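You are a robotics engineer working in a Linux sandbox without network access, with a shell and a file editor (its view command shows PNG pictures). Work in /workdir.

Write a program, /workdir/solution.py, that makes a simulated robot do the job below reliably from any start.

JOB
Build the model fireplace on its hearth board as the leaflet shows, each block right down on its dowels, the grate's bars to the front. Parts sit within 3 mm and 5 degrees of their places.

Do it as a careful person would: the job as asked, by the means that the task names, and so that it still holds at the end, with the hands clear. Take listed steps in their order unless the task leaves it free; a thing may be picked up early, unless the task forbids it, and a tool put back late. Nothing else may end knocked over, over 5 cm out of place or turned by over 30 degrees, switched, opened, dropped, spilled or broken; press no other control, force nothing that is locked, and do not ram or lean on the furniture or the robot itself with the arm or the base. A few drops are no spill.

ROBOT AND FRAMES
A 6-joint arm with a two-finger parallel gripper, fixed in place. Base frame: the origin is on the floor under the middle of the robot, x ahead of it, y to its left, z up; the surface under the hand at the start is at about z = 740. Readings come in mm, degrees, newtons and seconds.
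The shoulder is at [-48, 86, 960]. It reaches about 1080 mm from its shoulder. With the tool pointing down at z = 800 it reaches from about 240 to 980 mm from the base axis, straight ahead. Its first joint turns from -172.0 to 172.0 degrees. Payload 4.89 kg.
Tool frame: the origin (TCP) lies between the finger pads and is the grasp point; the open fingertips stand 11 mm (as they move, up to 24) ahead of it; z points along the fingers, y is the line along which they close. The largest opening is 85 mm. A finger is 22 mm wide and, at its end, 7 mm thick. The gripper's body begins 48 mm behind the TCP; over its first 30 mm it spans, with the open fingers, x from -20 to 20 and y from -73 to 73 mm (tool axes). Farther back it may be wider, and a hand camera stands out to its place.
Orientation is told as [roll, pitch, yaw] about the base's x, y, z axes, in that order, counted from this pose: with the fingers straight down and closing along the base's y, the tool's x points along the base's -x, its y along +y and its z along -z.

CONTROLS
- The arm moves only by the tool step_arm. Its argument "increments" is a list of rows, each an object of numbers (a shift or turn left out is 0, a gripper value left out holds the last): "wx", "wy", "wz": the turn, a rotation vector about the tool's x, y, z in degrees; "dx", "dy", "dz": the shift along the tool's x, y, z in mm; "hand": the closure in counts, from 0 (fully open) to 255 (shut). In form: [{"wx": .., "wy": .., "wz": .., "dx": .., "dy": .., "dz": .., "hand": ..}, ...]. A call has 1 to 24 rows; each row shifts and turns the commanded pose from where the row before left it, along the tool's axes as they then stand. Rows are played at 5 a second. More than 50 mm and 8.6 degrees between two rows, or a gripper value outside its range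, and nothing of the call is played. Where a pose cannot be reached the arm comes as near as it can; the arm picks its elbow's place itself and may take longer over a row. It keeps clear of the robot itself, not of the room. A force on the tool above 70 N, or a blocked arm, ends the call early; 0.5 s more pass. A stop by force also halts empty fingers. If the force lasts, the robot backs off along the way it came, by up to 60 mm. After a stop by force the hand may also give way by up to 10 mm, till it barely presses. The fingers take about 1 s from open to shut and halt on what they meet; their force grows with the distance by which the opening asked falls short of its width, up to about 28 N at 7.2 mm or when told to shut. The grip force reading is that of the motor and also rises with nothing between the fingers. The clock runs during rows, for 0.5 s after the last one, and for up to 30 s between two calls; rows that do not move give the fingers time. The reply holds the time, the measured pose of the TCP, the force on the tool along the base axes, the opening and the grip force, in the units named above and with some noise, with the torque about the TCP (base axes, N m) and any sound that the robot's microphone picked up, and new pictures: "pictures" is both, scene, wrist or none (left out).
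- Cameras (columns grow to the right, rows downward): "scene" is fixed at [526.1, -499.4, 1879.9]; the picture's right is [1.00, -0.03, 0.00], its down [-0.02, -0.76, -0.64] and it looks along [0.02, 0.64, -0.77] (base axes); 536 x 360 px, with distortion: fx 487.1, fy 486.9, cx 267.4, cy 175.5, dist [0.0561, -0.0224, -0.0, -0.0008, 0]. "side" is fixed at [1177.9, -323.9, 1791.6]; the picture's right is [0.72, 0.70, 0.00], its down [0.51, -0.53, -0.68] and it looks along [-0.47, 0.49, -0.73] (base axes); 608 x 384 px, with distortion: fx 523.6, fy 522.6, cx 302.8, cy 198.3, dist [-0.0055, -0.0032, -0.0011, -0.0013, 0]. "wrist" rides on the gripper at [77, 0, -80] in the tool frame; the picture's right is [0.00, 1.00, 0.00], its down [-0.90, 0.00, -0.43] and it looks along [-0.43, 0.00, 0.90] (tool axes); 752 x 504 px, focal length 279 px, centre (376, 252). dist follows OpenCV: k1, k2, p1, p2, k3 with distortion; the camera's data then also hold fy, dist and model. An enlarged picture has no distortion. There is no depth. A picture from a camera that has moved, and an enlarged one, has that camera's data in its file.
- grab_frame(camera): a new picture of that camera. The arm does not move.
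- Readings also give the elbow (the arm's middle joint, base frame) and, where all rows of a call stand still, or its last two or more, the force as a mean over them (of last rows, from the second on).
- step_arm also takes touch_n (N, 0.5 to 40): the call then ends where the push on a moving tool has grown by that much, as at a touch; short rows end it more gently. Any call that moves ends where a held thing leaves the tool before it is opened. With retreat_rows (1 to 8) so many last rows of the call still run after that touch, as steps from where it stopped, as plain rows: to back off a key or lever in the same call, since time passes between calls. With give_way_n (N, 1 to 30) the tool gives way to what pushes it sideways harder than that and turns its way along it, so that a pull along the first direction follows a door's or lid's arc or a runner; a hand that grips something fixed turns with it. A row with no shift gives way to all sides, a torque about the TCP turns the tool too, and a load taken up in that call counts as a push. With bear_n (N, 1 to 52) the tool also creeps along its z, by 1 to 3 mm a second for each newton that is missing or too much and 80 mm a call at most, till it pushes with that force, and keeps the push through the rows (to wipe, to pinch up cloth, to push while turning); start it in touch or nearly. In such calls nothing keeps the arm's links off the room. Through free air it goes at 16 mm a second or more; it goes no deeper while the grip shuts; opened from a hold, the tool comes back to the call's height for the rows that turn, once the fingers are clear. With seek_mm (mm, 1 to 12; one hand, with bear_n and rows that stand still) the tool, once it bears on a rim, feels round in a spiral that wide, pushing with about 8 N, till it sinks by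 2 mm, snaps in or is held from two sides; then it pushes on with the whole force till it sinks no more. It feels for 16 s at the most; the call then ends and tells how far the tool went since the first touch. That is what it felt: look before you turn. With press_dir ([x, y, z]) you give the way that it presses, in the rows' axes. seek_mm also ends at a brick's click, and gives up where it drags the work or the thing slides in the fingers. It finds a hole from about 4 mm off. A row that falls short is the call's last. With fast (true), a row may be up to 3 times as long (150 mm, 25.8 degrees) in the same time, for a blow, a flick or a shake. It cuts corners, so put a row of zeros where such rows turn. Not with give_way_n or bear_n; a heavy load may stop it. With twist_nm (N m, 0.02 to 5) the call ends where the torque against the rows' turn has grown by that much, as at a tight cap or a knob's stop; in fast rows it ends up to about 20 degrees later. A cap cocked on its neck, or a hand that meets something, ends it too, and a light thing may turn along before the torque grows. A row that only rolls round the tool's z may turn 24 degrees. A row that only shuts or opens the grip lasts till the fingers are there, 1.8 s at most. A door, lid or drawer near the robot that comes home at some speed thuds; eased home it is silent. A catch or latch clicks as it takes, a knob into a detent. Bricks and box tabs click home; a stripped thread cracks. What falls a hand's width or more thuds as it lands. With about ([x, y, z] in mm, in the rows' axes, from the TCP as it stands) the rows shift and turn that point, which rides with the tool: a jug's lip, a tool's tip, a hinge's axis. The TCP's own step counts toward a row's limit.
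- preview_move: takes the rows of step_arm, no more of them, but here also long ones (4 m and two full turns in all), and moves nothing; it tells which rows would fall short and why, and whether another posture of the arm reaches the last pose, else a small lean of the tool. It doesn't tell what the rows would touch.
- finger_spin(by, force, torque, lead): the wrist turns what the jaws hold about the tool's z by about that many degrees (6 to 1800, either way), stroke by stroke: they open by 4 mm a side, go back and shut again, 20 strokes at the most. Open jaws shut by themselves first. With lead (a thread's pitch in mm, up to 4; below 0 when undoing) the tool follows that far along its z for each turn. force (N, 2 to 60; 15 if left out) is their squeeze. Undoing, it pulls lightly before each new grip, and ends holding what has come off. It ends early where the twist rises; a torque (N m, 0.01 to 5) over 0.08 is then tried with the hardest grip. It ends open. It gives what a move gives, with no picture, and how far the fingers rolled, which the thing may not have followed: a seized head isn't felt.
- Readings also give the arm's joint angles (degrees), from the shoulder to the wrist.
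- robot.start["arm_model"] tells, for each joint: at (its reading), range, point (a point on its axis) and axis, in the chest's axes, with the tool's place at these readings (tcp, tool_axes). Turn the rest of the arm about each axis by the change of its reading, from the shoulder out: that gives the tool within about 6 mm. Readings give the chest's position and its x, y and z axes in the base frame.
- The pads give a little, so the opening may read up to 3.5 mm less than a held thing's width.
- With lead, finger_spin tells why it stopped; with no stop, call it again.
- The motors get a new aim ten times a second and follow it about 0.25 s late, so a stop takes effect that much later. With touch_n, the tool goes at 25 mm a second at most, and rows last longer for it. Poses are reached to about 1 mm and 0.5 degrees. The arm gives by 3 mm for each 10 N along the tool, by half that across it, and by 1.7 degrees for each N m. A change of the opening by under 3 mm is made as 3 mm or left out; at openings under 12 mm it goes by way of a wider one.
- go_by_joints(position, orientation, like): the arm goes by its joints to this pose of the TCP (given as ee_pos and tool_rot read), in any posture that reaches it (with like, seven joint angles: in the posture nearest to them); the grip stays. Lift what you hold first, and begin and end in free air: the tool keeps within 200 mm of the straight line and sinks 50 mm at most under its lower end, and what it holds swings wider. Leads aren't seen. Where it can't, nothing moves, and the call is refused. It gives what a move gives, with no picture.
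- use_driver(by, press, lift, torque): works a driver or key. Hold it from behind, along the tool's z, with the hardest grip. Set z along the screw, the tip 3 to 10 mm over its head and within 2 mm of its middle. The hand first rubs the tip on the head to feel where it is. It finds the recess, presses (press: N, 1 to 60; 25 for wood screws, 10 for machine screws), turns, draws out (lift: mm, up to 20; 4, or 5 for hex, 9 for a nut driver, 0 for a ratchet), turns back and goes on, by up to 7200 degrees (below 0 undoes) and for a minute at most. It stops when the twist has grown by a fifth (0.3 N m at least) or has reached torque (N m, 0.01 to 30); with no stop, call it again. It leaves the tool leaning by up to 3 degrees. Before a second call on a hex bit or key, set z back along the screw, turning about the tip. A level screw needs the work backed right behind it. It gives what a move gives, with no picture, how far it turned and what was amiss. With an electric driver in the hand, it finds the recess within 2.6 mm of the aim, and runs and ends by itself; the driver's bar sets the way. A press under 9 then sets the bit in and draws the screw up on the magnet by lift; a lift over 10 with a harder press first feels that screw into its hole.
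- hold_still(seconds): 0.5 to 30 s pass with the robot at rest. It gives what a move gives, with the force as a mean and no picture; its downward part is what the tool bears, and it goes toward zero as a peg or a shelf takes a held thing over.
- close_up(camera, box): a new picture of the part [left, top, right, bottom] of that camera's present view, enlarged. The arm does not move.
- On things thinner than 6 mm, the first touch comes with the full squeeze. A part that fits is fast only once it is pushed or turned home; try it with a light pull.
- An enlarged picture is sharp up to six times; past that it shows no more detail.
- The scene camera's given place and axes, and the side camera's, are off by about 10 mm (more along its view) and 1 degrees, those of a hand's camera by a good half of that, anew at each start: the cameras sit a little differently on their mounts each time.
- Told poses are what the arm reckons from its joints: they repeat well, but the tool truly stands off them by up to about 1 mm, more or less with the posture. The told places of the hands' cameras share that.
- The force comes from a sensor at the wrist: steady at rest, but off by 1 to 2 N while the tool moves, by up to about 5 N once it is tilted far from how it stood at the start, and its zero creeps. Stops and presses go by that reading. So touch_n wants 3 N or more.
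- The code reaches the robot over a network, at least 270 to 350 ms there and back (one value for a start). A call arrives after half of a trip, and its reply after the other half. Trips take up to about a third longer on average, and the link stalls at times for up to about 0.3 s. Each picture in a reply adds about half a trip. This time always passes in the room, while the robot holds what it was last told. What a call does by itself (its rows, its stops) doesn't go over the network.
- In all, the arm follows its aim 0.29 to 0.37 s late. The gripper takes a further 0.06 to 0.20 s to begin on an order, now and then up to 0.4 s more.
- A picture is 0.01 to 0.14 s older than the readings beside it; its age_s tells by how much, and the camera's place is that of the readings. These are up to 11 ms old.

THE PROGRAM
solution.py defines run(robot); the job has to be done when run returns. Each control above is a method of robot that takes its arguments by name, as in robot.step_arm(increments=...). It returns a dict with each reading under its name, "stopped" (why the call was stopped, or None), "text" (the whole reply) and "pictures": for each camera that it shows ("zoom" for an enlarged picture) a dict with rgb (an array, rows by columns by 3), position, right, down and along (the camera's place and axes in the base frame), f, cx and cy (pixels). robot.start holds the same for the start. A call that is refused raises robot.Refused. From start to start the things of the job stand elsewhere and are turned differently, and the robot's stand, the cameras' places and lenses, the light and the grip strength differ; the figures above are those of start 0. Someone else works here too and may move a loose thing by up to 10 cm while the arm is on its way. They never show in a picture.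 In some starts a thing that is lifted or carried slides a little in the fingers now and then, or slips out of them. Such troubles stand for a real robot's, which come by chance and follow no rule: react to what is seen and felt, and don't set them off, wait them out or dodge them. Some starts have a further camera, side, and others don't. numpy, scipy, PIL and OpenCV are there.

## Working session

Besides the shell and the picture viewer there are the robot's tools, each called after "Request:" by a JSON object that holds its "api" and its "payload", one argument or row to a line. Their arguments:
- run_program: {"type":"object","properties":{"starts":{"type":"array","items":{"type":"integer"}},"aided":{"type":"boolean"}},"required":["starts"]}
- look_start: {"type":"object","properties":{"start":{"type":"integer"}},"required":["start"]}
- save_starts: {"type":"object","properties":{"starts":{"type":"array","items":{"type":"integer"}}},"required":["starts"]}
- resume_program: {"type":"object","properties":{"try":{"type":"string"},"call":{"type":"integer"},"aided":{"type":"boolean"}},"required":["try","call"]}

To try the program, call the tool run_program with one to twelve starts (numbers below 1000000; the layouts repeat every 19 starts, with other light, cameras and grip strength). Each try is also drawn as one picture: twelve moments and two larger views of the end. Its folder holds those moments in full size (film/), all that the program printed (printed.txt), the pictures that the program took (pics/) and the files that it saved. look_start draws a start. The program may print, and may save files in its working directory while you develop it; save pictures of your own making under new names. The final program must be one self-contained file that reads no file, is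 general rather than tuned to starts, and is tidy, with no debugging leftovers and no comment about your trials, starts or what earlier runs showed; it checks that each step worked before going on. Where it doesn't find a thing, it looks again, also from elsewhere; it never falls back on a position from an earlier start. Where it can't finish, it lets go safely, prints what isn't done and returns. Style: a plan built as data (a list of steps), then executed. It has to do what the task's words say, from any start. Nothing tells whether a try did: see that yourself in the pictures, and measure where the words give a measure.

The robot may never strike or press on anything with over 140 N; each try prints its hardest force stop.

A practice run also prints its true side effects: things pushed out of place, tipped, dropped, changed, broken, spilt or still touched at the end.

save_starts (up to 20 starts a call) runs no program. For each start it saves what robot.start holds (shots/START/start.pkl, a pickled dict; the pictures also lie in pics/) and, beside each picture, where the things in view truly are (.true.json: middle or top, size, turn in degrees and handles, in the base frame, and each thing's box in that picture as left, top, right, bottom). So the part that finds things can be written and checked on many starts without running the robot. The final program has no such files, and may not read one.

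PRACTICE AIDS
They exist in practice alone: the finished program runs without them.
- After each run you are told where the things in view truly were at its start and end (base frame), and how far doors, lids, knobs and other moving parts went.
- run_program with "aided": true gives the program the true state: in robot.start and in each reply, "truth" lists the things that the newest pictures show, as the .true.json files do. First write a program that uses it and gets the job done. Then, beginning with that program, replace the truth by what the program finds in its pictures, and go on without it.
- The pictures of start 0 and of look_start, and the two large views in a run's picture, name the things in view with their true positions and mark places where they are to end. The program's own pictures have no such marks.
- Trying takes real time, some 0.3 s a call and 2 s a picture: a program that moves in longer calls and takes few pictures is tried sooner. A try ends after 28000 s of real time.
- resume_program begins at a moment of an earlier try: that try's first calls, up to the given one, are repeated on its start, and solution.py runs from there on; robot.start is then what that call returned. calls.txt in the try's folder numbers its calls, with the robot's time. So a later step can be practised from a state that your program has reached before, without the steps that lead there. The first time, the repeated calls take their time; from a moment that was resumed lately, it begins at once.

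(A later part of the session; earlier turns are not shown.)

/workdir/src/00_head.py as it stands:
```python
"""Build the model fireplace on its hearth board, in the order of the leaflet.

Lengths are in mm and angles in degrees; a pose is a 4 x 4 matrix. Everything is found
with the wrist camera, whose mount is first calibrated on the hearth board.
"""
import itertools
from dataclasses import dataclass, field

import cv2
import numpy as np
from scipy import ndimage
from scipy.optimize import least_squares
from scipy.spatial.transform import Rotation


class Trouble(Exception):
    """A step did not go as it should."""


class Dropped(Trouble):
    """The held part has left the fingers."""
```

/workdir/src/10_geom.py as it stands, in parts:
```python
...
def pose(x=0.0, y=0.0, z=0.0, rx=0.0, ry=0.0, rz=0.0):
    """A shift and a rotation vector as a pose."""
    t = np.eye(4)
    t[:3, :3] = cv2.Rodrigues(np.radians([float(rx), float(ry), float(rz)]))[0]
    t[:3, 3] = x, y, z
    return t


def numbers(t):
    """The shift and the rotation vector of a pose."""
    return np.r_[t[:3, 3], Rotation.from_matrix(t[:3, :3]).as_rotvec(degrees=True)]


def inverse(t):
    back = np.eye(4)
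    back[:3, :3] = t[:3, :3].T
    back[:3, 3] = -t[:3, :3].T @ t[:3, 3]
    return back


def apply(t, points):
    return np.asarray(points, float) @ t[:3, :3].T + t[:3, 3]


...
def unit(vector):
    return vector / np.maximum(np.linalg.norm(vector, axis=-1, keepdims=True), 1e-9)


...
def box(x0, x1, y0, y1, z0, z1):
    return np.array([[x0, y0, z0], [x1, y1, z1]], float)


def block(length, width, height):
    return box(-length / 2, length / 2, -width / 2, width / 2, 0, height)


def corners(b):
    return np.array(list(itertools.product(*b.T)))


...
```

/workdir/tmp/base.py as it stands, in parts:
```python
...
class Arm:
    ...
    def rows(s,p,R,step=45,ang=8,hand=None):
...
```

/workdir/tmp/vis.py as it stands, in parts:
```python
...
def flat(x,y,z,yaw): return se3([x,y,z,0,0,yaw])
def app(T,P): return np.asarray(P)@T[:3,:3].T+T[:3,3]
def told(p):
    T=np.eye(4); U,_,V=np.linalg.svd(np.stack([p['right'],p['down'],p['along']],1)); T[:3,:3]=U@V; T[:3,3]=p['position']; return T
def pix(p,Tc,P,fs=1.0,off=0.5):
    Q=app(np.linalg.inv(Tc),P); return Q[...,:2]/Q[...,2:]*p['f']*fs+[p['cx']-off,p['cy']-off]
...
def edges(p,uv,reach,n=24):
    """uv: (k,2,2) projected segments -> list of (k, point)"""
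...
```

View /workdir/tmp/a.png

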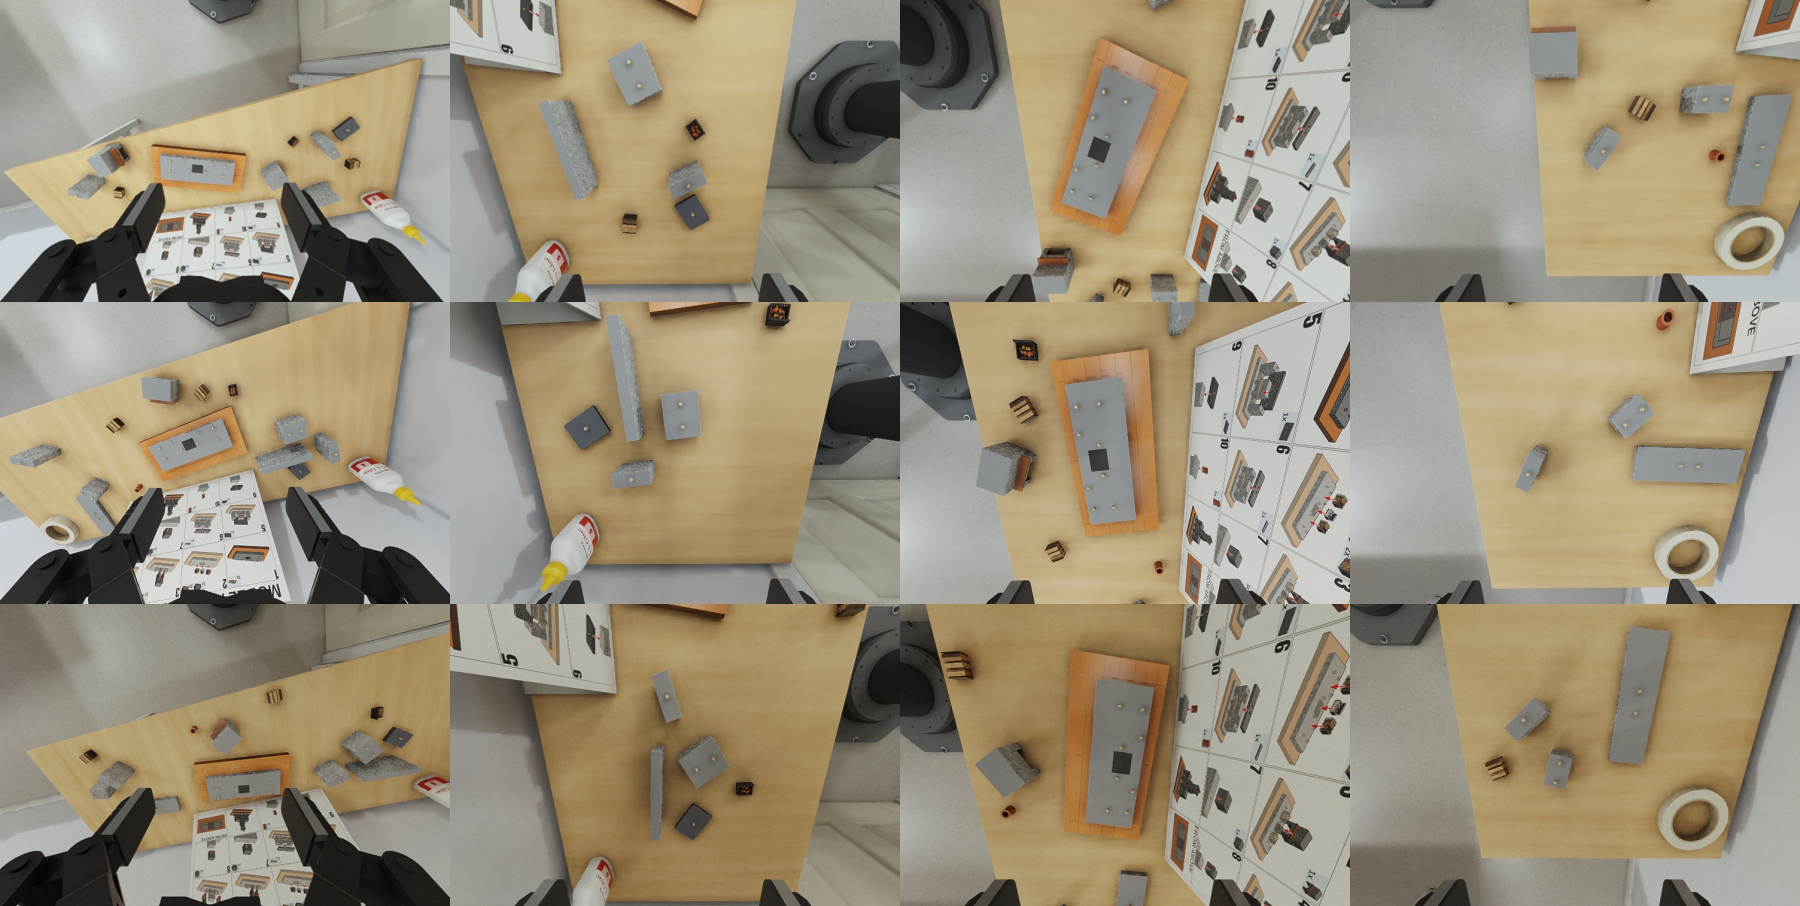

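```bash
cd /workdir; cat > tmp/col.py <<'E'
import sys; sys.path.insert(0,'tmp')
from vis import *
for s in (0,1,3,6,7,9,11,17):
    T=pickle.load(open(f'runs/007_start{s}/truth.pkl','rb'))
    out={}
    for j in range(7):
        p=pickle.load(open(f'runs/007_start{s}/sur{j}.pkl','rb')); im=cv2.GaussianBlur(p['rgb'].astype('f4'),(0,0),1.2)+8
        L=np.log(im); a=L[...,0]-L[...,1]; b=L[...,1]-L[...,2]
        m=(b>0.25)&(a<0.6*b)&(a>0.05); out.setdefault('table',[]).append([np.median(a[m]),np.median(b[m]),np.median(im[...,1][m])])
        out.setdefault('t1%',[]).append([np.percentile(a[m],1),np.percentile(b[m],1),np.percentile(im[...,1][m],1)])
        for t in T:
            pt={'hearth board':[0,-50,760-762],'brick lintel':[45,0,4],'chimney coping':[15,0,3],'chimney pot':[0,0,11]}.get(t['name'])
            if pt is None: continue
            u=pix(p,told(p),app(flat(*t['centre'],t['yaw']),pt)).astype(int)
            if 5<u[0]<745 and 5<u[1]<430: out.setdefault(t['name'][-6:],[]).append([a[u[1],u[0]],b[u[1],u[0]],im[u[1],u[0],1]])
    print(s,' '.join(f'{k}:{np.median(v,0).round(2)}' for k,v in out.items() if k!='ey pot'),np.ptp(out['table'],axis=0).round(2))
p=pickle.load(open(f'runs/007_start17/sur1.pkl','rb')); q=pickle.load(open(f'runs/007_start3/sur5.pkl','rb'));rows=[]
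for p in (p,q):
    L=np.log(cv2.GaussianBlur(p['rgb'].astype('f4'),(0,0),1)+8); a=L[...,0]-L[...,1]; b=L[...,1]-L[...,2]
    f=lambda x:cv2.applyColorMap(np.clip(x*255,0,255).astype('u1'),cv2.COLORMAP_TURBO)
    rows.append(np.hstack([p['rgb'][...,::-1],f(b),f((a-0.42*b)*2.5+0.5)]))
cv2.imwrite('tmp/a.png',cv2.resize(np.vstack(rows),None,fx=.75,fy=.75,interpolation=cv2.INTER_AREA))
E
python3 tmp/col.py
```

```text
0 table:[  0.17   0.33 168.78] t1%:[  0.13   0.27 119.44] coping:[  0.    -0.04 102.77]  board:[  0.35   0.53 146.57] lintel:[  0.01   0.01 151.92] [ 0.04  0.04 28.31]
1 table:[  0.21   0.41 167.11] t1%:[  0.16   0.32 114.81] coping:[ 0.06  0.03 92.9 ]  board:[  0.39   0.64 139.45] lintel:[  0.06   0.06 150.02] [ 0.04  0.05 24.8 ]
3 table:[  0.12   0.32 165.51] t1%:[  0.08   0.26 108.85] coping:[-0.05 -0.04 83.64]  board:[  0.2    0.24 153.34] lintel:[ -0.03  -0.01 148.46] [ 0.02  0.02 22.63]
6 table:[  0.16   0.29 198.84] t1%:[  0.13   0.25 142.92] coping:[ 0.01 -0.04 92.77]  board:[  0.31   0.46 170.81] lintel:[  0.02   0.01 183.71] [ 0.03  0.03 34.1 ]
7 table:[  0.17   0.32 188.86] t1%:[  0.13   0.26 141.62] coping:[-0.   -0.05 90.1 ]  board:[  0.31   0.46 172.3 ] lintel:[  0.01  -0.01 159.5 ] [ 0.03  0.02 23.25]
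9 table:[  0.19   0.32 177.25] t1%:[  0.16   0.27 140.42]  board:[  0.37   0.52 152.65] coping:[ 0.03 -0.04 95.58] lintel:[  0.03   0.01 143.2 ] [ 0.03  0.04 17.5 ]
11 table:[  0.12   0.29 168.71] t1%:[  0.09   0.25 103.69] coping:[-0.06 -0.06 88.3 ]  board:[  0.29   0.43 146.59] lintel:[ -0.03  -0.01 154.41] [ 0.03  0.04 26.45]
17 table:[  0.17   0.4  144.23] t1%:[ 0.11  0.29 91.3 ] coping:[ 0.    0.02 67.7 ]  board:[  0.36   0.61 120.06] lintel:[  0.01   0.05 130.65] [ 0.04  0.05 21.82]
```

View /workdir/tmp/a.png

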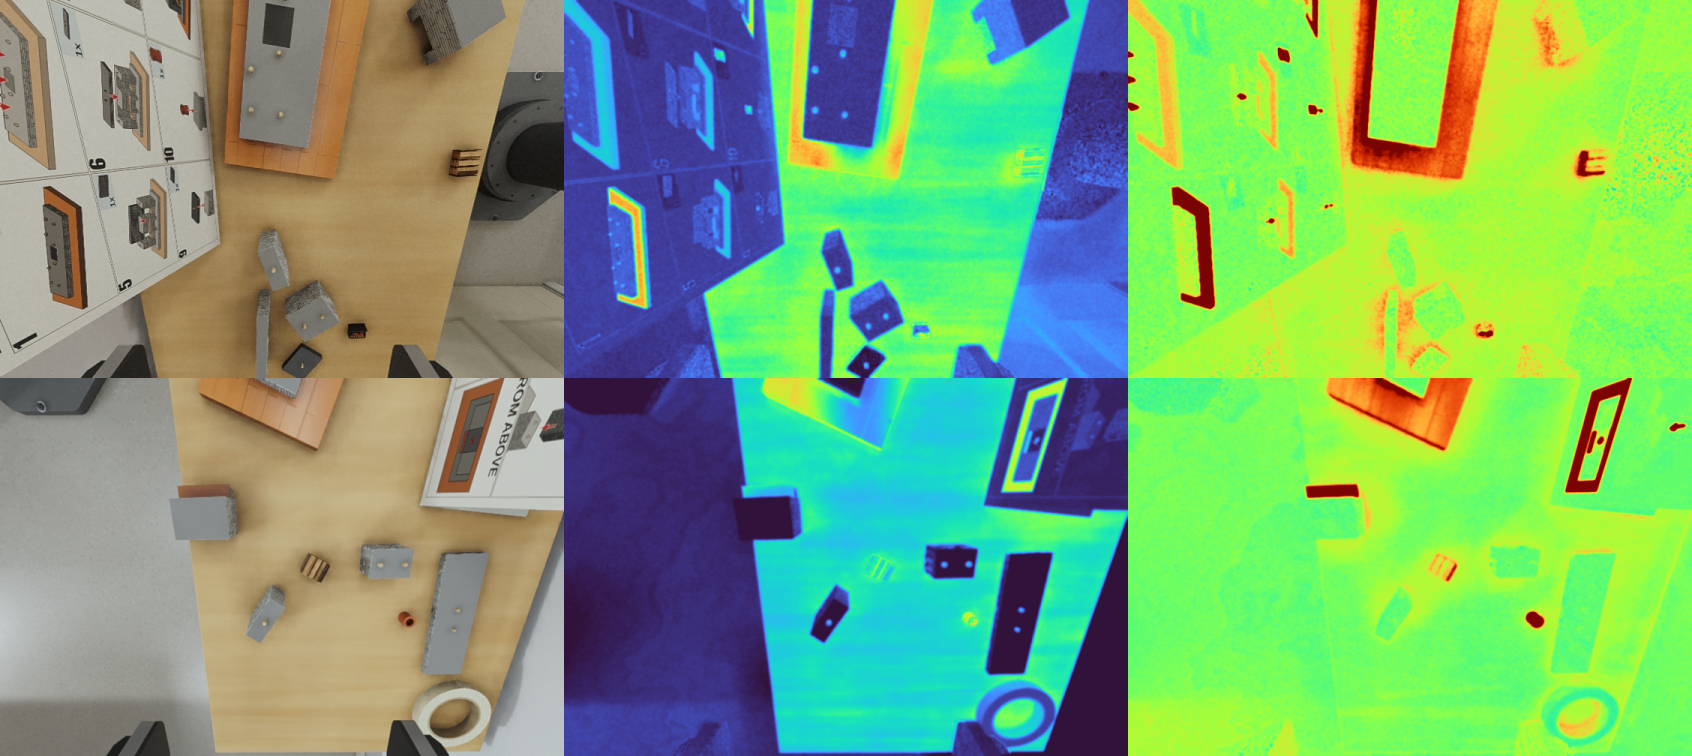

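```bash
cd /workdir
cat > tmp/hull0.py <<'E'
import pickle,sys
exec(''.join(open(f'src/{f}.py').read() for f in('00_head','10_geom')))
def told(p):
    T=np.eye(4); U,_,V=np.linalg.svd(np.stack([p['right'],p['down'],p['along']],1)); T[:3,:3]=U@V; T[:3,3]=p['position']; return T
C=pose(0.22,-2.09,-11.8,0.29,0.09,-0.23)
def table_mask(p):
    im=cv2.GaussianBlur(p['rgb'].astype('f4'),(0,0),0.8)+8; L=np.log(im); a=L[...,0]-L[...,1]; b=L[...,1]-L[...,2]; g=L[...,1]
    m=(b>0.25)&(a<0.6*b)&(a>0.05); at,bt,gt=np.median(a[m]),np.median(b[m]),np.median(g[m])
    red=(a-at)-0.42*(b-bt)
    k=cv2.getStructuringElement(cv2.MORPH_ELLIPSE,(11,11))
    groove=cv2.morphologyEx(g,cv2.MORPH_BLACKHAT,k)
    other=(b<bt-0.13)|(red>0.12)|(g<gt-0.9)|(groove>0.2)
    return ~cv2.morphologyEx(other.astype('u1'),cv2.MORPH_CLOSE,cv2.getStructuringElement(cv2.MORPH_ELLIPSE,(9,9))).astype(bool)
out=[]
for s in (0,):
    F=pose(591,389,740,rz=-45); X,Y=np.meshgrid(np.arange(-560,620,1.5),np.arange(-240,300,1.5)); H=np.zeros(X.shape); alive=np.ones(X.shape,bool)
    V=[pickle.load(open(f'runs/007_start{s}/{n}.pkl','rb')) for n in [f'sur{j}' for j in range(7)]+['fan0','fan1','fan2']]
    M=[table_mask(p).astype('u1') for p in V]
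    for z in np.arange(3,130,4):
        P=apply(F,np.stack([X,Y,0*X+z],-1))
        for p,m in zip(V,M):
            Q=apply(inverse(told(p)@C),P); u=(Q[...,:2]/Q[...,2:]*p['f']*.996+[p['cx']-.5,p['cy']-.5]).astype('f4')
            alive&=cv2.remap(m,u[...,0],u[...,1],cv2.INTER_NEAREST)==0
        H[alive]=z
    out.append(cv2.applyColorMap((H*2).astype('u1')[::-1],cv2.COLORMAP_TURBO))
cv2.imwrite('tmp/a.png',cv2.resize(np.vstack(out),None,fx=2,fy=2,interpolation=cv2.INTER_NEAREST))
E
python3 tmp/hull0.py
```

```text
(no output)
```

View /workdir/tmp/a.png

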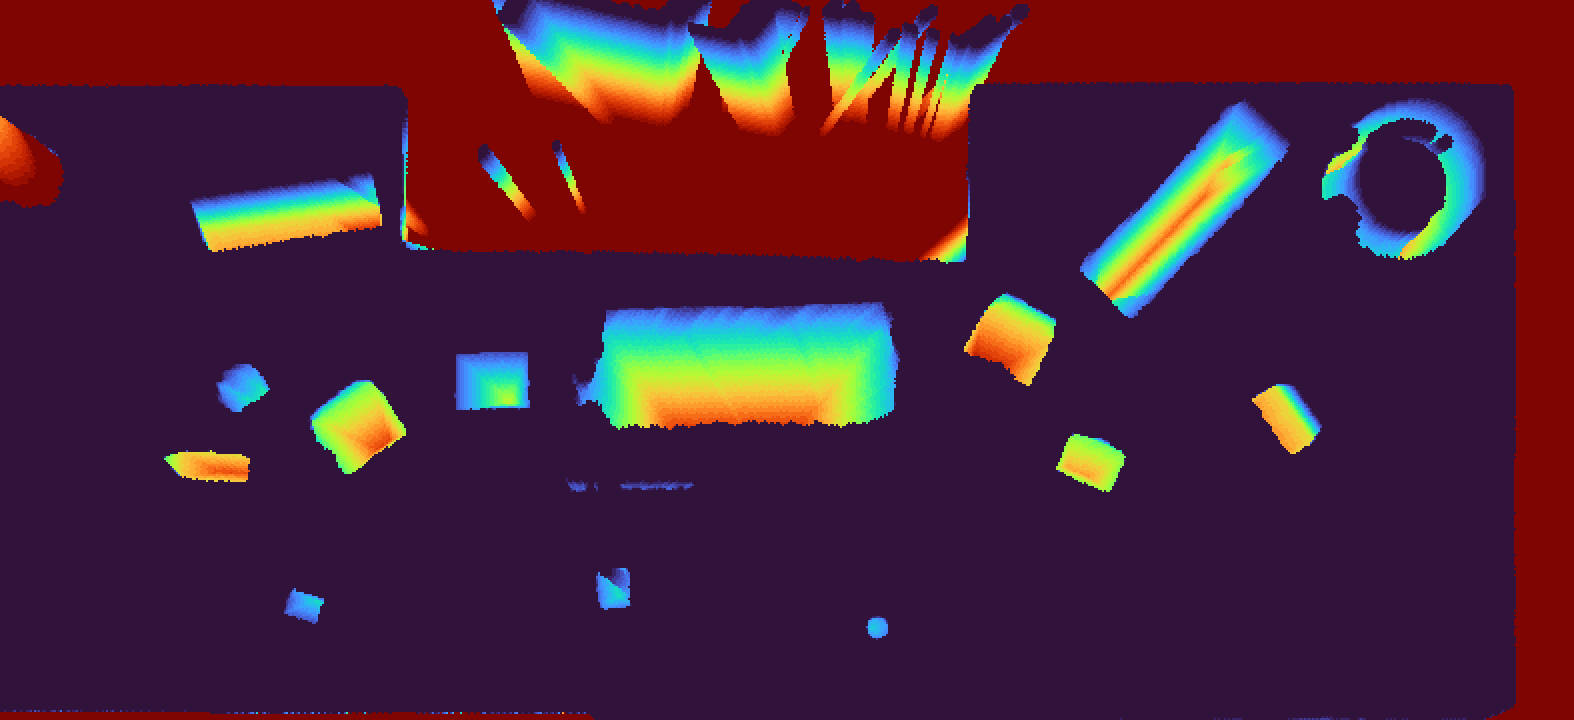

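```bash
cd /workdir
sed -i 's/^from scipy.spatial.transform import Rotation/from scipy.spatial import ConvexHull\nfrom scipy.spatial.transform import Rotation/' src/00_head.py
cat > src/20_parts.py <<'E'
# ---------------------------------------------------------------- the kit

DOWEL = 7.0
SLAB_TOP = 37.0

# Each finish as yellowness, redness and brightness, counted from the table's wood.
FINISH = {
    "table": (0.0, 0.0, 0.0), "dowel": (0.0, 0.0, 0.0), "board": (0.15, 0.13, -0.15),
    "stone": (-0.32, 0.0, -0.15), "slate": (-0.37, 0.0, -0.65), "soot": (-0.32, 0.0, -0.95),
    "iron": (-0.28, 0.0, -1.5), "clay": (0.1, 0.42, -0.7), "log": (0.03, 0.08, -0.5),
    "paper": (-0.29, 0.0, 0.15), "hand": (-0.28, 0.0, -1.5),
}


class Solid:
    """A convex piece of one finish."""

    def __init__(self, finish, points):
        self.finish = finish
        self.points = np.asarray(points, float)
        self.planes = np.unique(ConvexHull(self.points).equations.round(5), axis=0)
        self.box = np.array([self.points.min(0), self.points.max(0)])

    def hit(self, origin, rays):
        """How far along each ray the piece is met; inf for a miss."""
        gap = -(self.planes[:, :3] @ origin + self.planes[:, 3])
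        slope = rays @ self.planes[:, :3].T
        with np.errstate(divide="ignore", invalid="ignore"):
            along = gap / slope
        enter = np.where(slope < 0, along, 0).max(1)
        leave = np.where(slope >= 0, along, np.inf).min(1)
        return np.where(enter < leave, enter, np.inf)


def cuboid(finish, *limits):
    return Solid(finish, corners(box(*limits)))


def turned(finish, profile, x=0.0, y=0.0, z=0.0, sides=12):
    angles = np.arange(sides) * 2 * np.pi / sides
    return Solid(finish, [(x + r * np.cos(a), y + r * np.sin(a), z + h)
                          for r, h in profile for a in angles])


def dowels(places, z):
    return [turned("dowel", [(2.55, 0), (2.55, 4.8), (1.4, DOWEL)], x, y, z) for x, y in places]


@dataclass(eq=False)
class Kind:
    """A part, in its own frame: the origin is under its middle, and its front faces -y."""

    name: str
    size: tuple
    solids: list
    turns: tuple = (0, 180)
    pegged: bool = True

    def __post_init__(self):
        self.body = block(*self.size)
        self.points = np.vstack([s.points for s in self.solids])


def masonry(name, length, width, height, pegs=()):
    """A brick block; its facing stands a little proud of its body."""
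    x, y = length / 2 + 0.3, width / 2 + 0.2
    return Kind(name, (length, width, height),
                [cuboid("stone", -x, x, -y, y, 0, height)] + dowels([(p, 0) for p in pegs], height))


HEARTH = Kind("hearth board", (270, 135, 20), [
    cuboid("board", -135, 135, -67.5, 67.5, 0, 20),
    cuboid("stone", -104.7, 104.7, -28.0, 49.5, 20, SLAB_TOP),
    cuboid("soot", -16, 16, 5.7, 33.7, SLAB_TOP - 0.1, SLAB_TOP + 0.05),
] + dowels([(s * x, y) for s in (-1, 1) for x, y in
            [(76.2, 6.7), (76.2, 38.7), (40.0, 42.2), (22.5, 15.7)]], SLAB_TOP), turns=(0,))
GRATE = Kind("fire grate", (26, 20, 13), [
    cuboid("iron", -12.7, 12.7, -10, 8, 0, 12.6), cuboid("iron", -13, 13, 7.8, 10, 0, 21),
], turns=(0,), pegged=False)
RACK = Kind("log rack", (30, 24, 21), [
    cuboid("log", -13.8, 13.8, -12.2, 12.2, 0, 20),
    cuboid("iron", -15, -13.8, -12, 12, 0, 21), cuboid("iron", 13.8, 15, -12, 12, 0, 21),
], turns=(0,), pegged=False)
BREAST = Kind("chimney breast", (56, 39, 77), [
    cuboid("stone", -28.2, 28.2, -19.6, 19.6, 26, 77),
    cuboid("stone", -28.2, -16.5, -19.6, 19.6, 0, 26), cuboid("stone", 16.5, 28.2, -19.6, 19.6, 0, 26),
    cuboid("stone", -26, -16.5, -28, -19.6, 0, 36), cuboid("stone", 16.5, 26, -28, -19.6, 0, 36),
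    cuboid("stone", -16.5, 16.5, -28, -19.6, 26, 36), cuboid("clay", -28, 28, -32.5, -19.6, 36, 41),
], turns=(0,))
PIER = masonry("brick pier", 20, 53, 77, [0])
PANEL = masonry("wall panel", 131, 14, 77)
LINTEL = masonry("lintel", 172.3, 53.3, 15, [-14, 14])
WIDE = masonry("wide chimney block", 56, 48, 55.5, [-14, 14])
SLIM = masonry("slim chimney block", 46, 32, 56, [-14, 14])
COPING = Kind("chimney coping", (56, 42, 12),
              [cuboid("slate", -28, 28, -21, 21, 0, 12)] + dowels([(0, 0)], 12))
POT = Kind("chimney pot", (17, 17, 23), [
    turned("clay", [(8.5, 0), (8.5, 3), (7.3, 8), (7.0, 20)], sides=20),
    turned("clay", [(8.0, 20), (8.0, 23)], sides=20),
], turns=tuple(range(0, 360, 15)))
LEAFLET = Kind("leaflet", (420, 136, 290), [
    Solid("paper", [(x, y, z) for x in (-210, 210) for y, z in [(-68, 0), (25, 288), (30, 288), (68, 0)]]),
], turns=(0,))


@dataclass(eq=False)
class Thing:
    """A part where it stands."""

    kind: Kind
    pose: np.ndarray

    @property
    def middle(self):
        return apply(self.pose, self.kind.body.mean(0))

    @property
    def points(self):
        return apply(self.pose, self.kind.points)

    @property
    def upright(self):
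        return self.pose[2, 2] > 0.99


@dataclass
class Step:
    """One part of the leaflet: its place in the hearth's frame and the steps that it rests on."""

    name: str
    kind: Kind
    place: tuple
    on: tuple = ()


PLAN = [
    Step("grate", GRATE, (0, 19.7, SLAB_TOP)),
    Step("left log rack", RACK, (-47.2, 15.7, SLAB_TOP)),
    Step("right log rack", RACK, (47.2, 15.7, SLAB_TOP)),
    Step("chimney breast", BREAST, (0, 15.7, SLAB_TOP)),
    Step("left pier", PIER, (-76.2, 22.7, SLAB_TOP)),
    Step("right pier", PIER, (76.2, 22.7, SLAB_TOP)),
    Step("wall panel", PANEL, (0, 42.2, SLAB_TOP)),
    Step("lintel", LINTEL, (0, 22.7, SLAB_TOP + 77), on=("left pier", "right pier")),
    Step("wide block", WIDE, (0, 22.7, SLAB_TOP + 92), on=("lintel",)),
    Step("slim block", SLIM, (0, 22.7, SLAB_TOP + 147.5), on=("wide block",)),
    Step("coping", COPING, (0, 22.7, SLAB_TOP + 203.5), on=("slim block",)),
    Step("pot", POT, (0, 22.7, SLAB_TOP + 215.5), on=("coping",)),
]


E
cat > src/40_vision.py <<'E'
# ---------------------------------------------------------------- pictures

COLOUR_SCALE = np.array([0.1, 0.09, 0.4], np.float32)


def log_colour(rgb, blur=0.8):
    logs = np.log(cv2.GaussianBlur(rgb.astype(np.float32), (0, 0), blur) + 8)
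    yellow = logs[..., 1] - logs[..., 2]
    return np.dstack([yellow, logs[..., 0] - logs[..., 1] - 0.42 * yellow, logs[..., 1]])


def disc(size):
    return cv2.getStructuringElement(cv2.MORPH_ELLIPSE, (size, size))


@dataclass
class Camera:
    """What is learnt about the wrist camera: its mount's error, its lens and the table's colour."""

    mount: np.ndarray = field(default_factory=lambda: np.eye(4))
    zoom: float = 1.0
    wood: np.ndarray = None

    def learn_wood(self, pictures):
        colours = np.vstack([log_colour(p["rgb"])[::4, ::4].reshape(-1, 3) for p in pictures])
        wood = (colours[:, 0] > 0.22) & (np.abs(colours[:, 1]) < 0.13) & (colours[:, 2] > 4.3)
        if wood.mean() < 0.02:
            raise Trouble("the table is not in sight")
        self.wood = np.median(colours[wood], axis=0)


class View:
    """A wrist picture, with the hand as it stood."""

    def __init__(self, camera, picture, hand=None):
        self.camera = camera
        self.hand = hand
        self.focal = picture["f"]
        self.centre = np.array([picture["cx"], picture["cy"]]) - 0.5
        self.shape = np.array(picture["rgb"].shape[1::-1])
        left, _, right = np.linalg.svd(np.stack([picture[k] for k in ("right", "down", "along")], 1))
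        self.told = pose(*picture["position"])
        self.told[:3, :3] = left @ right
        self.colour = (log_colour(picture["rgb"]) - camera.wood).astype(np.float32)

    @property
    def pose(self):
        return self.told @ self.camera.mount

    def pixels(self, points):
        seen = apply(inverse(self.pose), points)
        return seen[..., :2] / np.maximum(seen[..., 2:], 1.0) * self.focal * self.camera.zoom + self.centre

    def rays(self, pixels):
        flat = (pixels - self.centre) / (self.focal * self.camera.zoom)
        return unit(np.c_[flat, np.ones(len(flat))]) @ self.pose[:3, :3].T

    def shows(self, pixels, border=0):
        return ((pixels >= border) & (pixels <= self.shape - 1 - border)).all(-1)

    def scale(self, point):
        """Pixels to a mm at a point."""
        return self.focal / max(apply(inverse(self.pose), point)[2], 1.0)

    @staticmethod
    def sample(image, pixels, outside=0):
        grid = pixels.reshape(len(pixels), -1, 2).astype(np.float32)
        found = cv2.remap(image, grid, None, cv2.INTER_LINEAR, borderValue=(outside,) * 4)
        return found.reshape(pixels.shape[:-1] + image.shape[2:])

    def bare_table(self):
        """The pixels that show the table top."""
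        yellow, red, light = cv2.split(self.colour)
        wood = (np.abs(yellow) < 0.12) & (np.abs(red) < 0.06) & (light > -0.7)
        if wood.mean() > 0.1:
            yellow, red, light = (c - np.median(c[wood]) for c in (yellow, red, light))
        size = 2 * int(self.focal / 90) + 1
        groove = cv2.morphologyEx(light, cv2.MORPH_BLACKHAT, disc(size + 2))
        other = (yellow < -0.12) | (red > 0.13) | (light < -0.95) | (groove > 0.2)
        return 1 - cv2.morphologyEx(other.astype(np.uint8), cv2.MORPH_CLOSE, disc(size))

    def cast(self, pixels, things):
        """The solid that each pixel shows (None for the background)."""
        rays = self.rays(pixels)
        nearest = np.full(len(rays), np.inf)
        solids = np.full(len(rays), None)
        low, high = pixels.min(0), pixels.max(0)
        for thing in things + ([self.hand] if self.hand else []):
            outline = self.pixels(thing.points)
            if (outline.max(0) < low).any() or (outline.min(0) > high).any():
                continue
            back = inverse(thing.pose)
            origin, turned_rays = apply(back, self.pose[:3, 3]), rays @ back[:3, :3].T
            for solid in thing.kind.solids:
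                depth = solid.hit(origin, turned_rays)
                solids[depth < nearest] = solid
                nearest = np.minimum(nearest, depth)
        return solids


def finishes(solids):
    return np.array([s.finish if s else "table" for s in solids])


def colours_of(names):
    return np.array([FINISH[n] for n in names], np.float32).reshape(-1, 3)


@dataclass
class Outline:
    """Points on a part's visible edges, and where the picture shows those edges."""

    view: View
    points: np.ndarray
    normals: np.ndarray
    contrast: np.ndarray
    marks: np.ndarray = None
    found: np.ndarray = None

    @classmethod
    def of(cls, view, thing, others, spacing=7.0):
        points, normals, owners = [], [], []
        for solid in thing.kind.solids:
            pixels = view.pixels(apply(thing.pose, solid.points))
            ring = cv2.convexHull(pixels.astype(np.float32), returnPoints=False)[:, 0]
            for a, b in zip(ring, np.roll(ring, -1)):
                along = pixels[b] - pixels[a]
                count = int(np.clip(np.linalg.norm(along) / spacing + 0.7, 0, 24))
                share = (np.arange(count)[:, None] + 0.5) / max(count, 1)
                points += list(solid.points[a] + share * (solid.points[b] - solid.points[a]))
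                normals += [unit(np.array([along[1], -along[0]]))] * count
                owners += [solid] * count
        points, normals = np.reshape(points, (-1, 3)), np.reshape(normals, (-1, 2))
        pixels = view.pixels(apply(thing.pose, points))
        keep = view.shows(pixels, 3)
        if not keep.any():
            return cls(view, points[keep], normals[keep], points[keep])
        inner, outer = np.split(view.cast(np.vstack([pixels - 0.8 * normals, pixels + 1.5 * normals]),
                                          [thing] + others), 2)
        contrast = (colours_of(finishes(outer)) - colours_of(finishes(inner))) / COLOUR_SCALE
        keep &= (inner == np.array(owners)) & (finishes(outer) != "hand")
        keep &= np.linalg.norm(contrast, axis=1) > 1.2
        return cls(view, points[keep], normals[keep], contrast[keep])

    def search(self, at, reach):
        """Look along each normal for the change of colour that is due there."""
        pixels = self.view.pixels(apply(at, self.points))
        steps = np.arange(-np.ceil(reach) - 1, np.ceil(reach) + 1.5)
        tangents = self.normals[:, ::-1] * [1, -1]
        grid = (pixels[:, None, None] + steps[:, None, None] * self.normals[:, None, None]
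                + np.array([-1.0, 0.0, 1.0])[:, None] * tangents[:, None, None])
        colour = View.sample(self.view.colour, grid, np.nan).mean(2) / COLOUR_SCALE
        profile = np.einsum("nsc,nc->ns", colour, unit(self.contrast))
        rise = np.nan_to_num(profile[:, 2:] - profile[:, :-2])
        rise /= np.linalg.norm(self.contrast, axis=1, keepdims=True)
        best = np.argmax(rise * np.exp(-0.7 * (steps[1:-1] / reach) ** 2), axis=1)
        best = np.clip(best, 1, rise.shape[1] - 2)
        before, peak, after = (rise[np.arange(len(best)), best + k] for k in (-1, 0, 1))
        bend = np.minimum(before - 2 * peak + after, -1e-6)
        offset = steps[best + 1] + np.clip(0.5 * (before - after) / bend, -1, 1)
        self.marks = pixels + offset[:, None] * self.normals
        self.found = (peak > 0.12) & (peak >= before) & (peak >= after)

    def misfit(self, at):
        """How far the found edges lie from the part's edges, in pixels."""
        error = ((self.view.pixels(apply(at, self.points)) - self.marks) * self.normals).sum(1)
        return error[self.found]


def outlines(views, thing, others, reach):
    """The thing's outline in each view that shows it, sought within reach (mm)."""
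    seen = [Outline.of(view, thing, others) for view in views]
    seen = [o for o in seen if len(o.points) >= 6]
    for outline in seen:
        outline.search(thing.pose, max(reach * outline.view.scale(thing.middle), 2.5))
    return seen


def support(seen, thing, tolerance=0.5):
    """The share of the due edges that the pictures show within tolerance (mm)."""
    near = sum((np.abs(o.misfit(thing.pose)) < max(1.2, tolerance * o.view.scale(thing.middle))).sum()
               for o in seen)
    return near / max(sum(len(o.points) for o in seen), 12)


def solve(errors, spread, softness):
    """Robust Gauss-Newton for a few numbers, each held near zero by its spread."""
    values = np.zeros(len(spread))
    for _ in range(5):
        now = errors(values)
        slope = np.stack([(errors(values + step) - now) / 1e-3 for step in 1e-3 * np.eye(len(spread))], 1)
        weight = 1 / (softness ** 2 + now ** 2)
        hold = 1 / np.square(spread)
        values -= np.linalg.solve((slope.T * weight) @ slope + np.diag(hold),
                                  (slope.T * weight) @ now + hold * values)
    return values


ON_TABLE = (10, 10, 0, 0, 0, 15)


def fit(views, thing, others, reaches=(6, 3, 1.5, 0.8), freedom=ON_TABLE, axes=np.eye(3)):
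    """The thing moved onto its edges in the views, and how well they bear it out.

    freedom tells how far it may shift along and turn about the given axes.
    """
    free = np.flatnonzero(freedom)
    pivot = pose(*thing.middle)
    pivot[:3, :3] = axes
    held = inverse(pivot) @ thing.pose
    total = np.zeros(6)

    def placed(change):
        values = total.copy()
        values[free] += change
        return pivot @ pose(*values) @ held

    seen = []
    for reach in reaches:
        seen = outlines(views, thing, others, reach)
        if sum(o.found.sum() for o in seen) < 8:
            return thing, 0.0
        softness = max(0.5, reach * np.mean([o.view.scale(thing.middle) for o in seen]) / 4)
        total[free] += solve(lambda change: np.concatenate([o.misfit(placed(change)) for o in seen]),
                             np.array(freedom, float)[free], softness)
        thing = Thing(thing.kind, placed(0.0))
    return thing, support(seen, thing)


def calibrate(camera, views, hearth):
    """Fit the camera's mount and the hearth's pose to views from several sides."""
    seen = []
    for reach in (16, 10, 6, 3, 1.5, 1, 0.8):
        seen = outlines(views, hearth, [], reach)
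        if len(seen) < 3:
            return hearth, 0.0
        mount, zoom, at = camera.mount, camera.zoom, hearth.pose

        def errors(change):
            camera.mount, camera.zoom = mount @ pose(*change[:6]), zoom + change[6] / 100
            hearth.pose = at @ pose(*change[7:10], rz=change[10])
            return np.concatenate([o.misfit(hearth.pose) for o in seen])

        errors(solve(errors, [5, 5, 8, 0.6, 0.6, 0.6, 0.2 if reach < 3 else 1e-3, 10, 10, 5, 3],
                     max(0.5, reach / 2)))
    return hearth, support(seen, hearth)


E
cat > tmp/dev.py <<'E'
import pickle,sys,glob,json,time
_src=''.join(open(f).read() for f in sorted(glob.glob('/workdir/src/[0-9]*.py')))
exec(compile(_src,'/workdir/tmp/_all.py','exec')); open('/workdir/tmp/_all.py','w').write(_src)
np.set_printoptions(precision=2,suppress=True,linewidth=170)
load=lambda f:pickle.load(open(f,'rb'))
KINDS={'hearth board':HEARTH,'log rack':RACK,'brick pier':PIER,'fire grate':GRATE,'chimney breast':BREAST,'brick wall panel':PANEL,'brick lintel':LINTEL,'wide chimney block':WIDE,'slim chimney block':SLIM,'chimney coping':COPING,'chimney pot':POT,'leaflet':LEAFLET}
def true_things(T):
    out=[]
    for t in T:
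        if t['name'] in KINDS:
            p=pose(*t['centre'][:2],740,rz=t['yaw'])
            if t['name']=='chimney breast': p=p@pose(y=6.5)
            out.append(Thing(KINDS[t['name']],p))
    return out
def overlay(rgb,view,thing,others=[],wire=False):
    im=np.ascontiguousarray(rgb[...,::-1]).copy(); S=lambda q:tuple((q*16).astype(int))
    if wire:
        for s in thing.kind.solids:
            cv2.polylines(im,[(cv2.convexHull(view.pixels(apply(thing.pose,s.points)).astype('f4'))*16).astype(int)],True,(255,255,0),1,cv2.LINE_AA,4)
    for o in outlines([view],thing,others,0.8):
        for q,f in zip(view.pixels(apply(thing.pose,o.points)),o.found): cv2.circle(im,S(q),24,(0,255,0) if f else (0,0,255),-1,cv2.LINE_AA,4)
    return im
def sheet(ims,cols,name,w=None):
    if w: ims=[cv2.resize(i,(w,int(w*504/752)),interpolation=cv2.INTER_AREA) for i in ims]
    while len(ims)%cols: ims.append(ims[0]*0)
    cv2.imwrite(name,np.vstack([np.hstack(ims[j:j+cols]) for j in range(0,len(ims),cols)]))
E
cat > tmp/t1.py <<'E'
exec(open('tmp/dev.py').read())
for s in (1,3,6,9,11,17,0):
    d=f'runs/007_start{s}/'; cam=Camera(); cam.learn_wood([load(d+f'fan{j}.pkl') for j in range(3)])
    V=[View(cam,load(d+f'cal{j}.pkl')) for j in range(6)]; T=true_things(load(d+'truth.pkl'))
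    t0=time.time(); h,q=calibrate(cam,V,Thing(HEARTH,T[0].pose@pose(4,-4,0,rz=2)))
    print(s,cam.wood,numbers(cam.mount),round(cam.zoom,4),numbers(inverse(T[0].pose)@h.pose),round(q,2),round(time.time()-t0,1))
T=true_things(json.load(open('shots/0/pics/000_scene.true.json'))['things']); ims=[]
for i in range(1,13):
    P=[load(f'runs/004_start0/p{i}_{j}.pkl') for j in (0,1)]; V=[View(cam,p) for p in P]; O=[t for t in T if t is not T[i]]
    t,q=fit(V,T[i],O,freedom=(10,10,3,0,0,15)); print(t.kind.name,numbers(inverse(T[i].pose)@t.pose),round(q,2),[round(fit([v],T[i],O)[1],2) for v in V])
    if i in(3,5,6,12): ims+=[overlay(p['rgb'],v,t,O,True) for p,v in zip(P,V)]
sheet(ims,4,'tmp/a.png',500)
E
python3 tmp/t1.py
```

```text
1 [0.42 0.04 5.11] [ 0.37 -3.98 -1.7  -0.31 -0.3  -0.08] 0.9967 [-0.8   0.78  0.29  0.    0.    0.01] 0.69 0.5
3 [ 0.3  -0.03  5.16] [ 1.62 -3.11 -4.31 -0.66  0.23 -0.2 ] 0.9975 [-0.49 -0.41 -0.09  0.    0.    0.86] 0.76 0.6
6 [0.31 0.04 5.23] [ 3.66 -4.7  10.89 -0.22 -0.06  0.43] 0.9937 [-0.28  0.1  -0.22  0.    0.   -0.34] 0.73 0.5
9 [0.31 0.04 5.24] [-2.24  4.64  0.6  -0.15  0.68  0.46] 0.9956 [-0.33 -0.01  0.09  0.    0.   -0.62] 0.79 0.5
11 [ 0.29 -0.    5.12] [ 0.85 -2.4   0.63 -0.04 -0.13  0.55] 0.996 [-0.16  0.28 -0.09  0.    0.   -0.1 ] 0.8 0.5
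17 [ 0.37 -0.01  5.04] [ 4.54  1.55  5.47  0.87  0.16 -0.32] 0.9951 [0.14 0.68 0.3  0.   0.   0.56] 0.74 0.5
0 [0.31 0.01 5.18] [  0.53  -2.62 -11.54   0.23   0.03  -0.2 ] 0.9986 [-0.58 -0.12 -0.13  0.    0.   -0.23] 0.8 0.4
log rack [0.35 0.46 1.19 0.   0.   0.03] 0.79 [np.float64(0.74), np.float64(0.78)]
brick pier [-0.54  0.1   0.63  0.    0.    0.4 ] 0.9 [np.float64(0.88), np.float64(0.85)]
log rack [ 0.4   0.33  0.46  0.    0.   -0.22] 0.73 [np.float64(0.76), np.float64(0.75)]
brick pier [0.29 0.58 0.54 0.   0.   0.24] 0.82 [np.float64(0.69), np.float64(0.89)]
fire grate [-0.13 -0.77 -0.13  0.    0.    0.28] 0.96 [np.float64(0.92), np.float64(0.87)]
chimney breast [-0.7   0.57  0.52  0.    0.    0.25] 0.61 [np.float64(0.56), np.float64(0.73)]
wall panel [ 0.39 -0.55  0.4   0.    0.    0.36] 0.83 [np.float64(0.69), np.float64(0.87)]
lintel [ 0.12 -0.23  0.35  0.    0.    0.21] 0.86 [np.float64(0.83), np.float64(0.88)]
wide chimney block [0.41 0.87 0.08 0.   0.   0.08] 0.8 [np.float64(0.8), np.float64(0.79)]
slim chimney block [-0.06 -0.3   0.32  0.    0.    0.06] 0.88 [np.float64(0.86), np.float64(0.89)]
chimney coping [-0.07  0.27  0.01  0.    0.    0.17] 0.93 [np.float64(0.94), np.float64(0.93)]
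chimney pot [-1.2   0.02  1.    0.    0.    4.39] 0.65 [np.float64(0.46), np.float64(0.73)]
```

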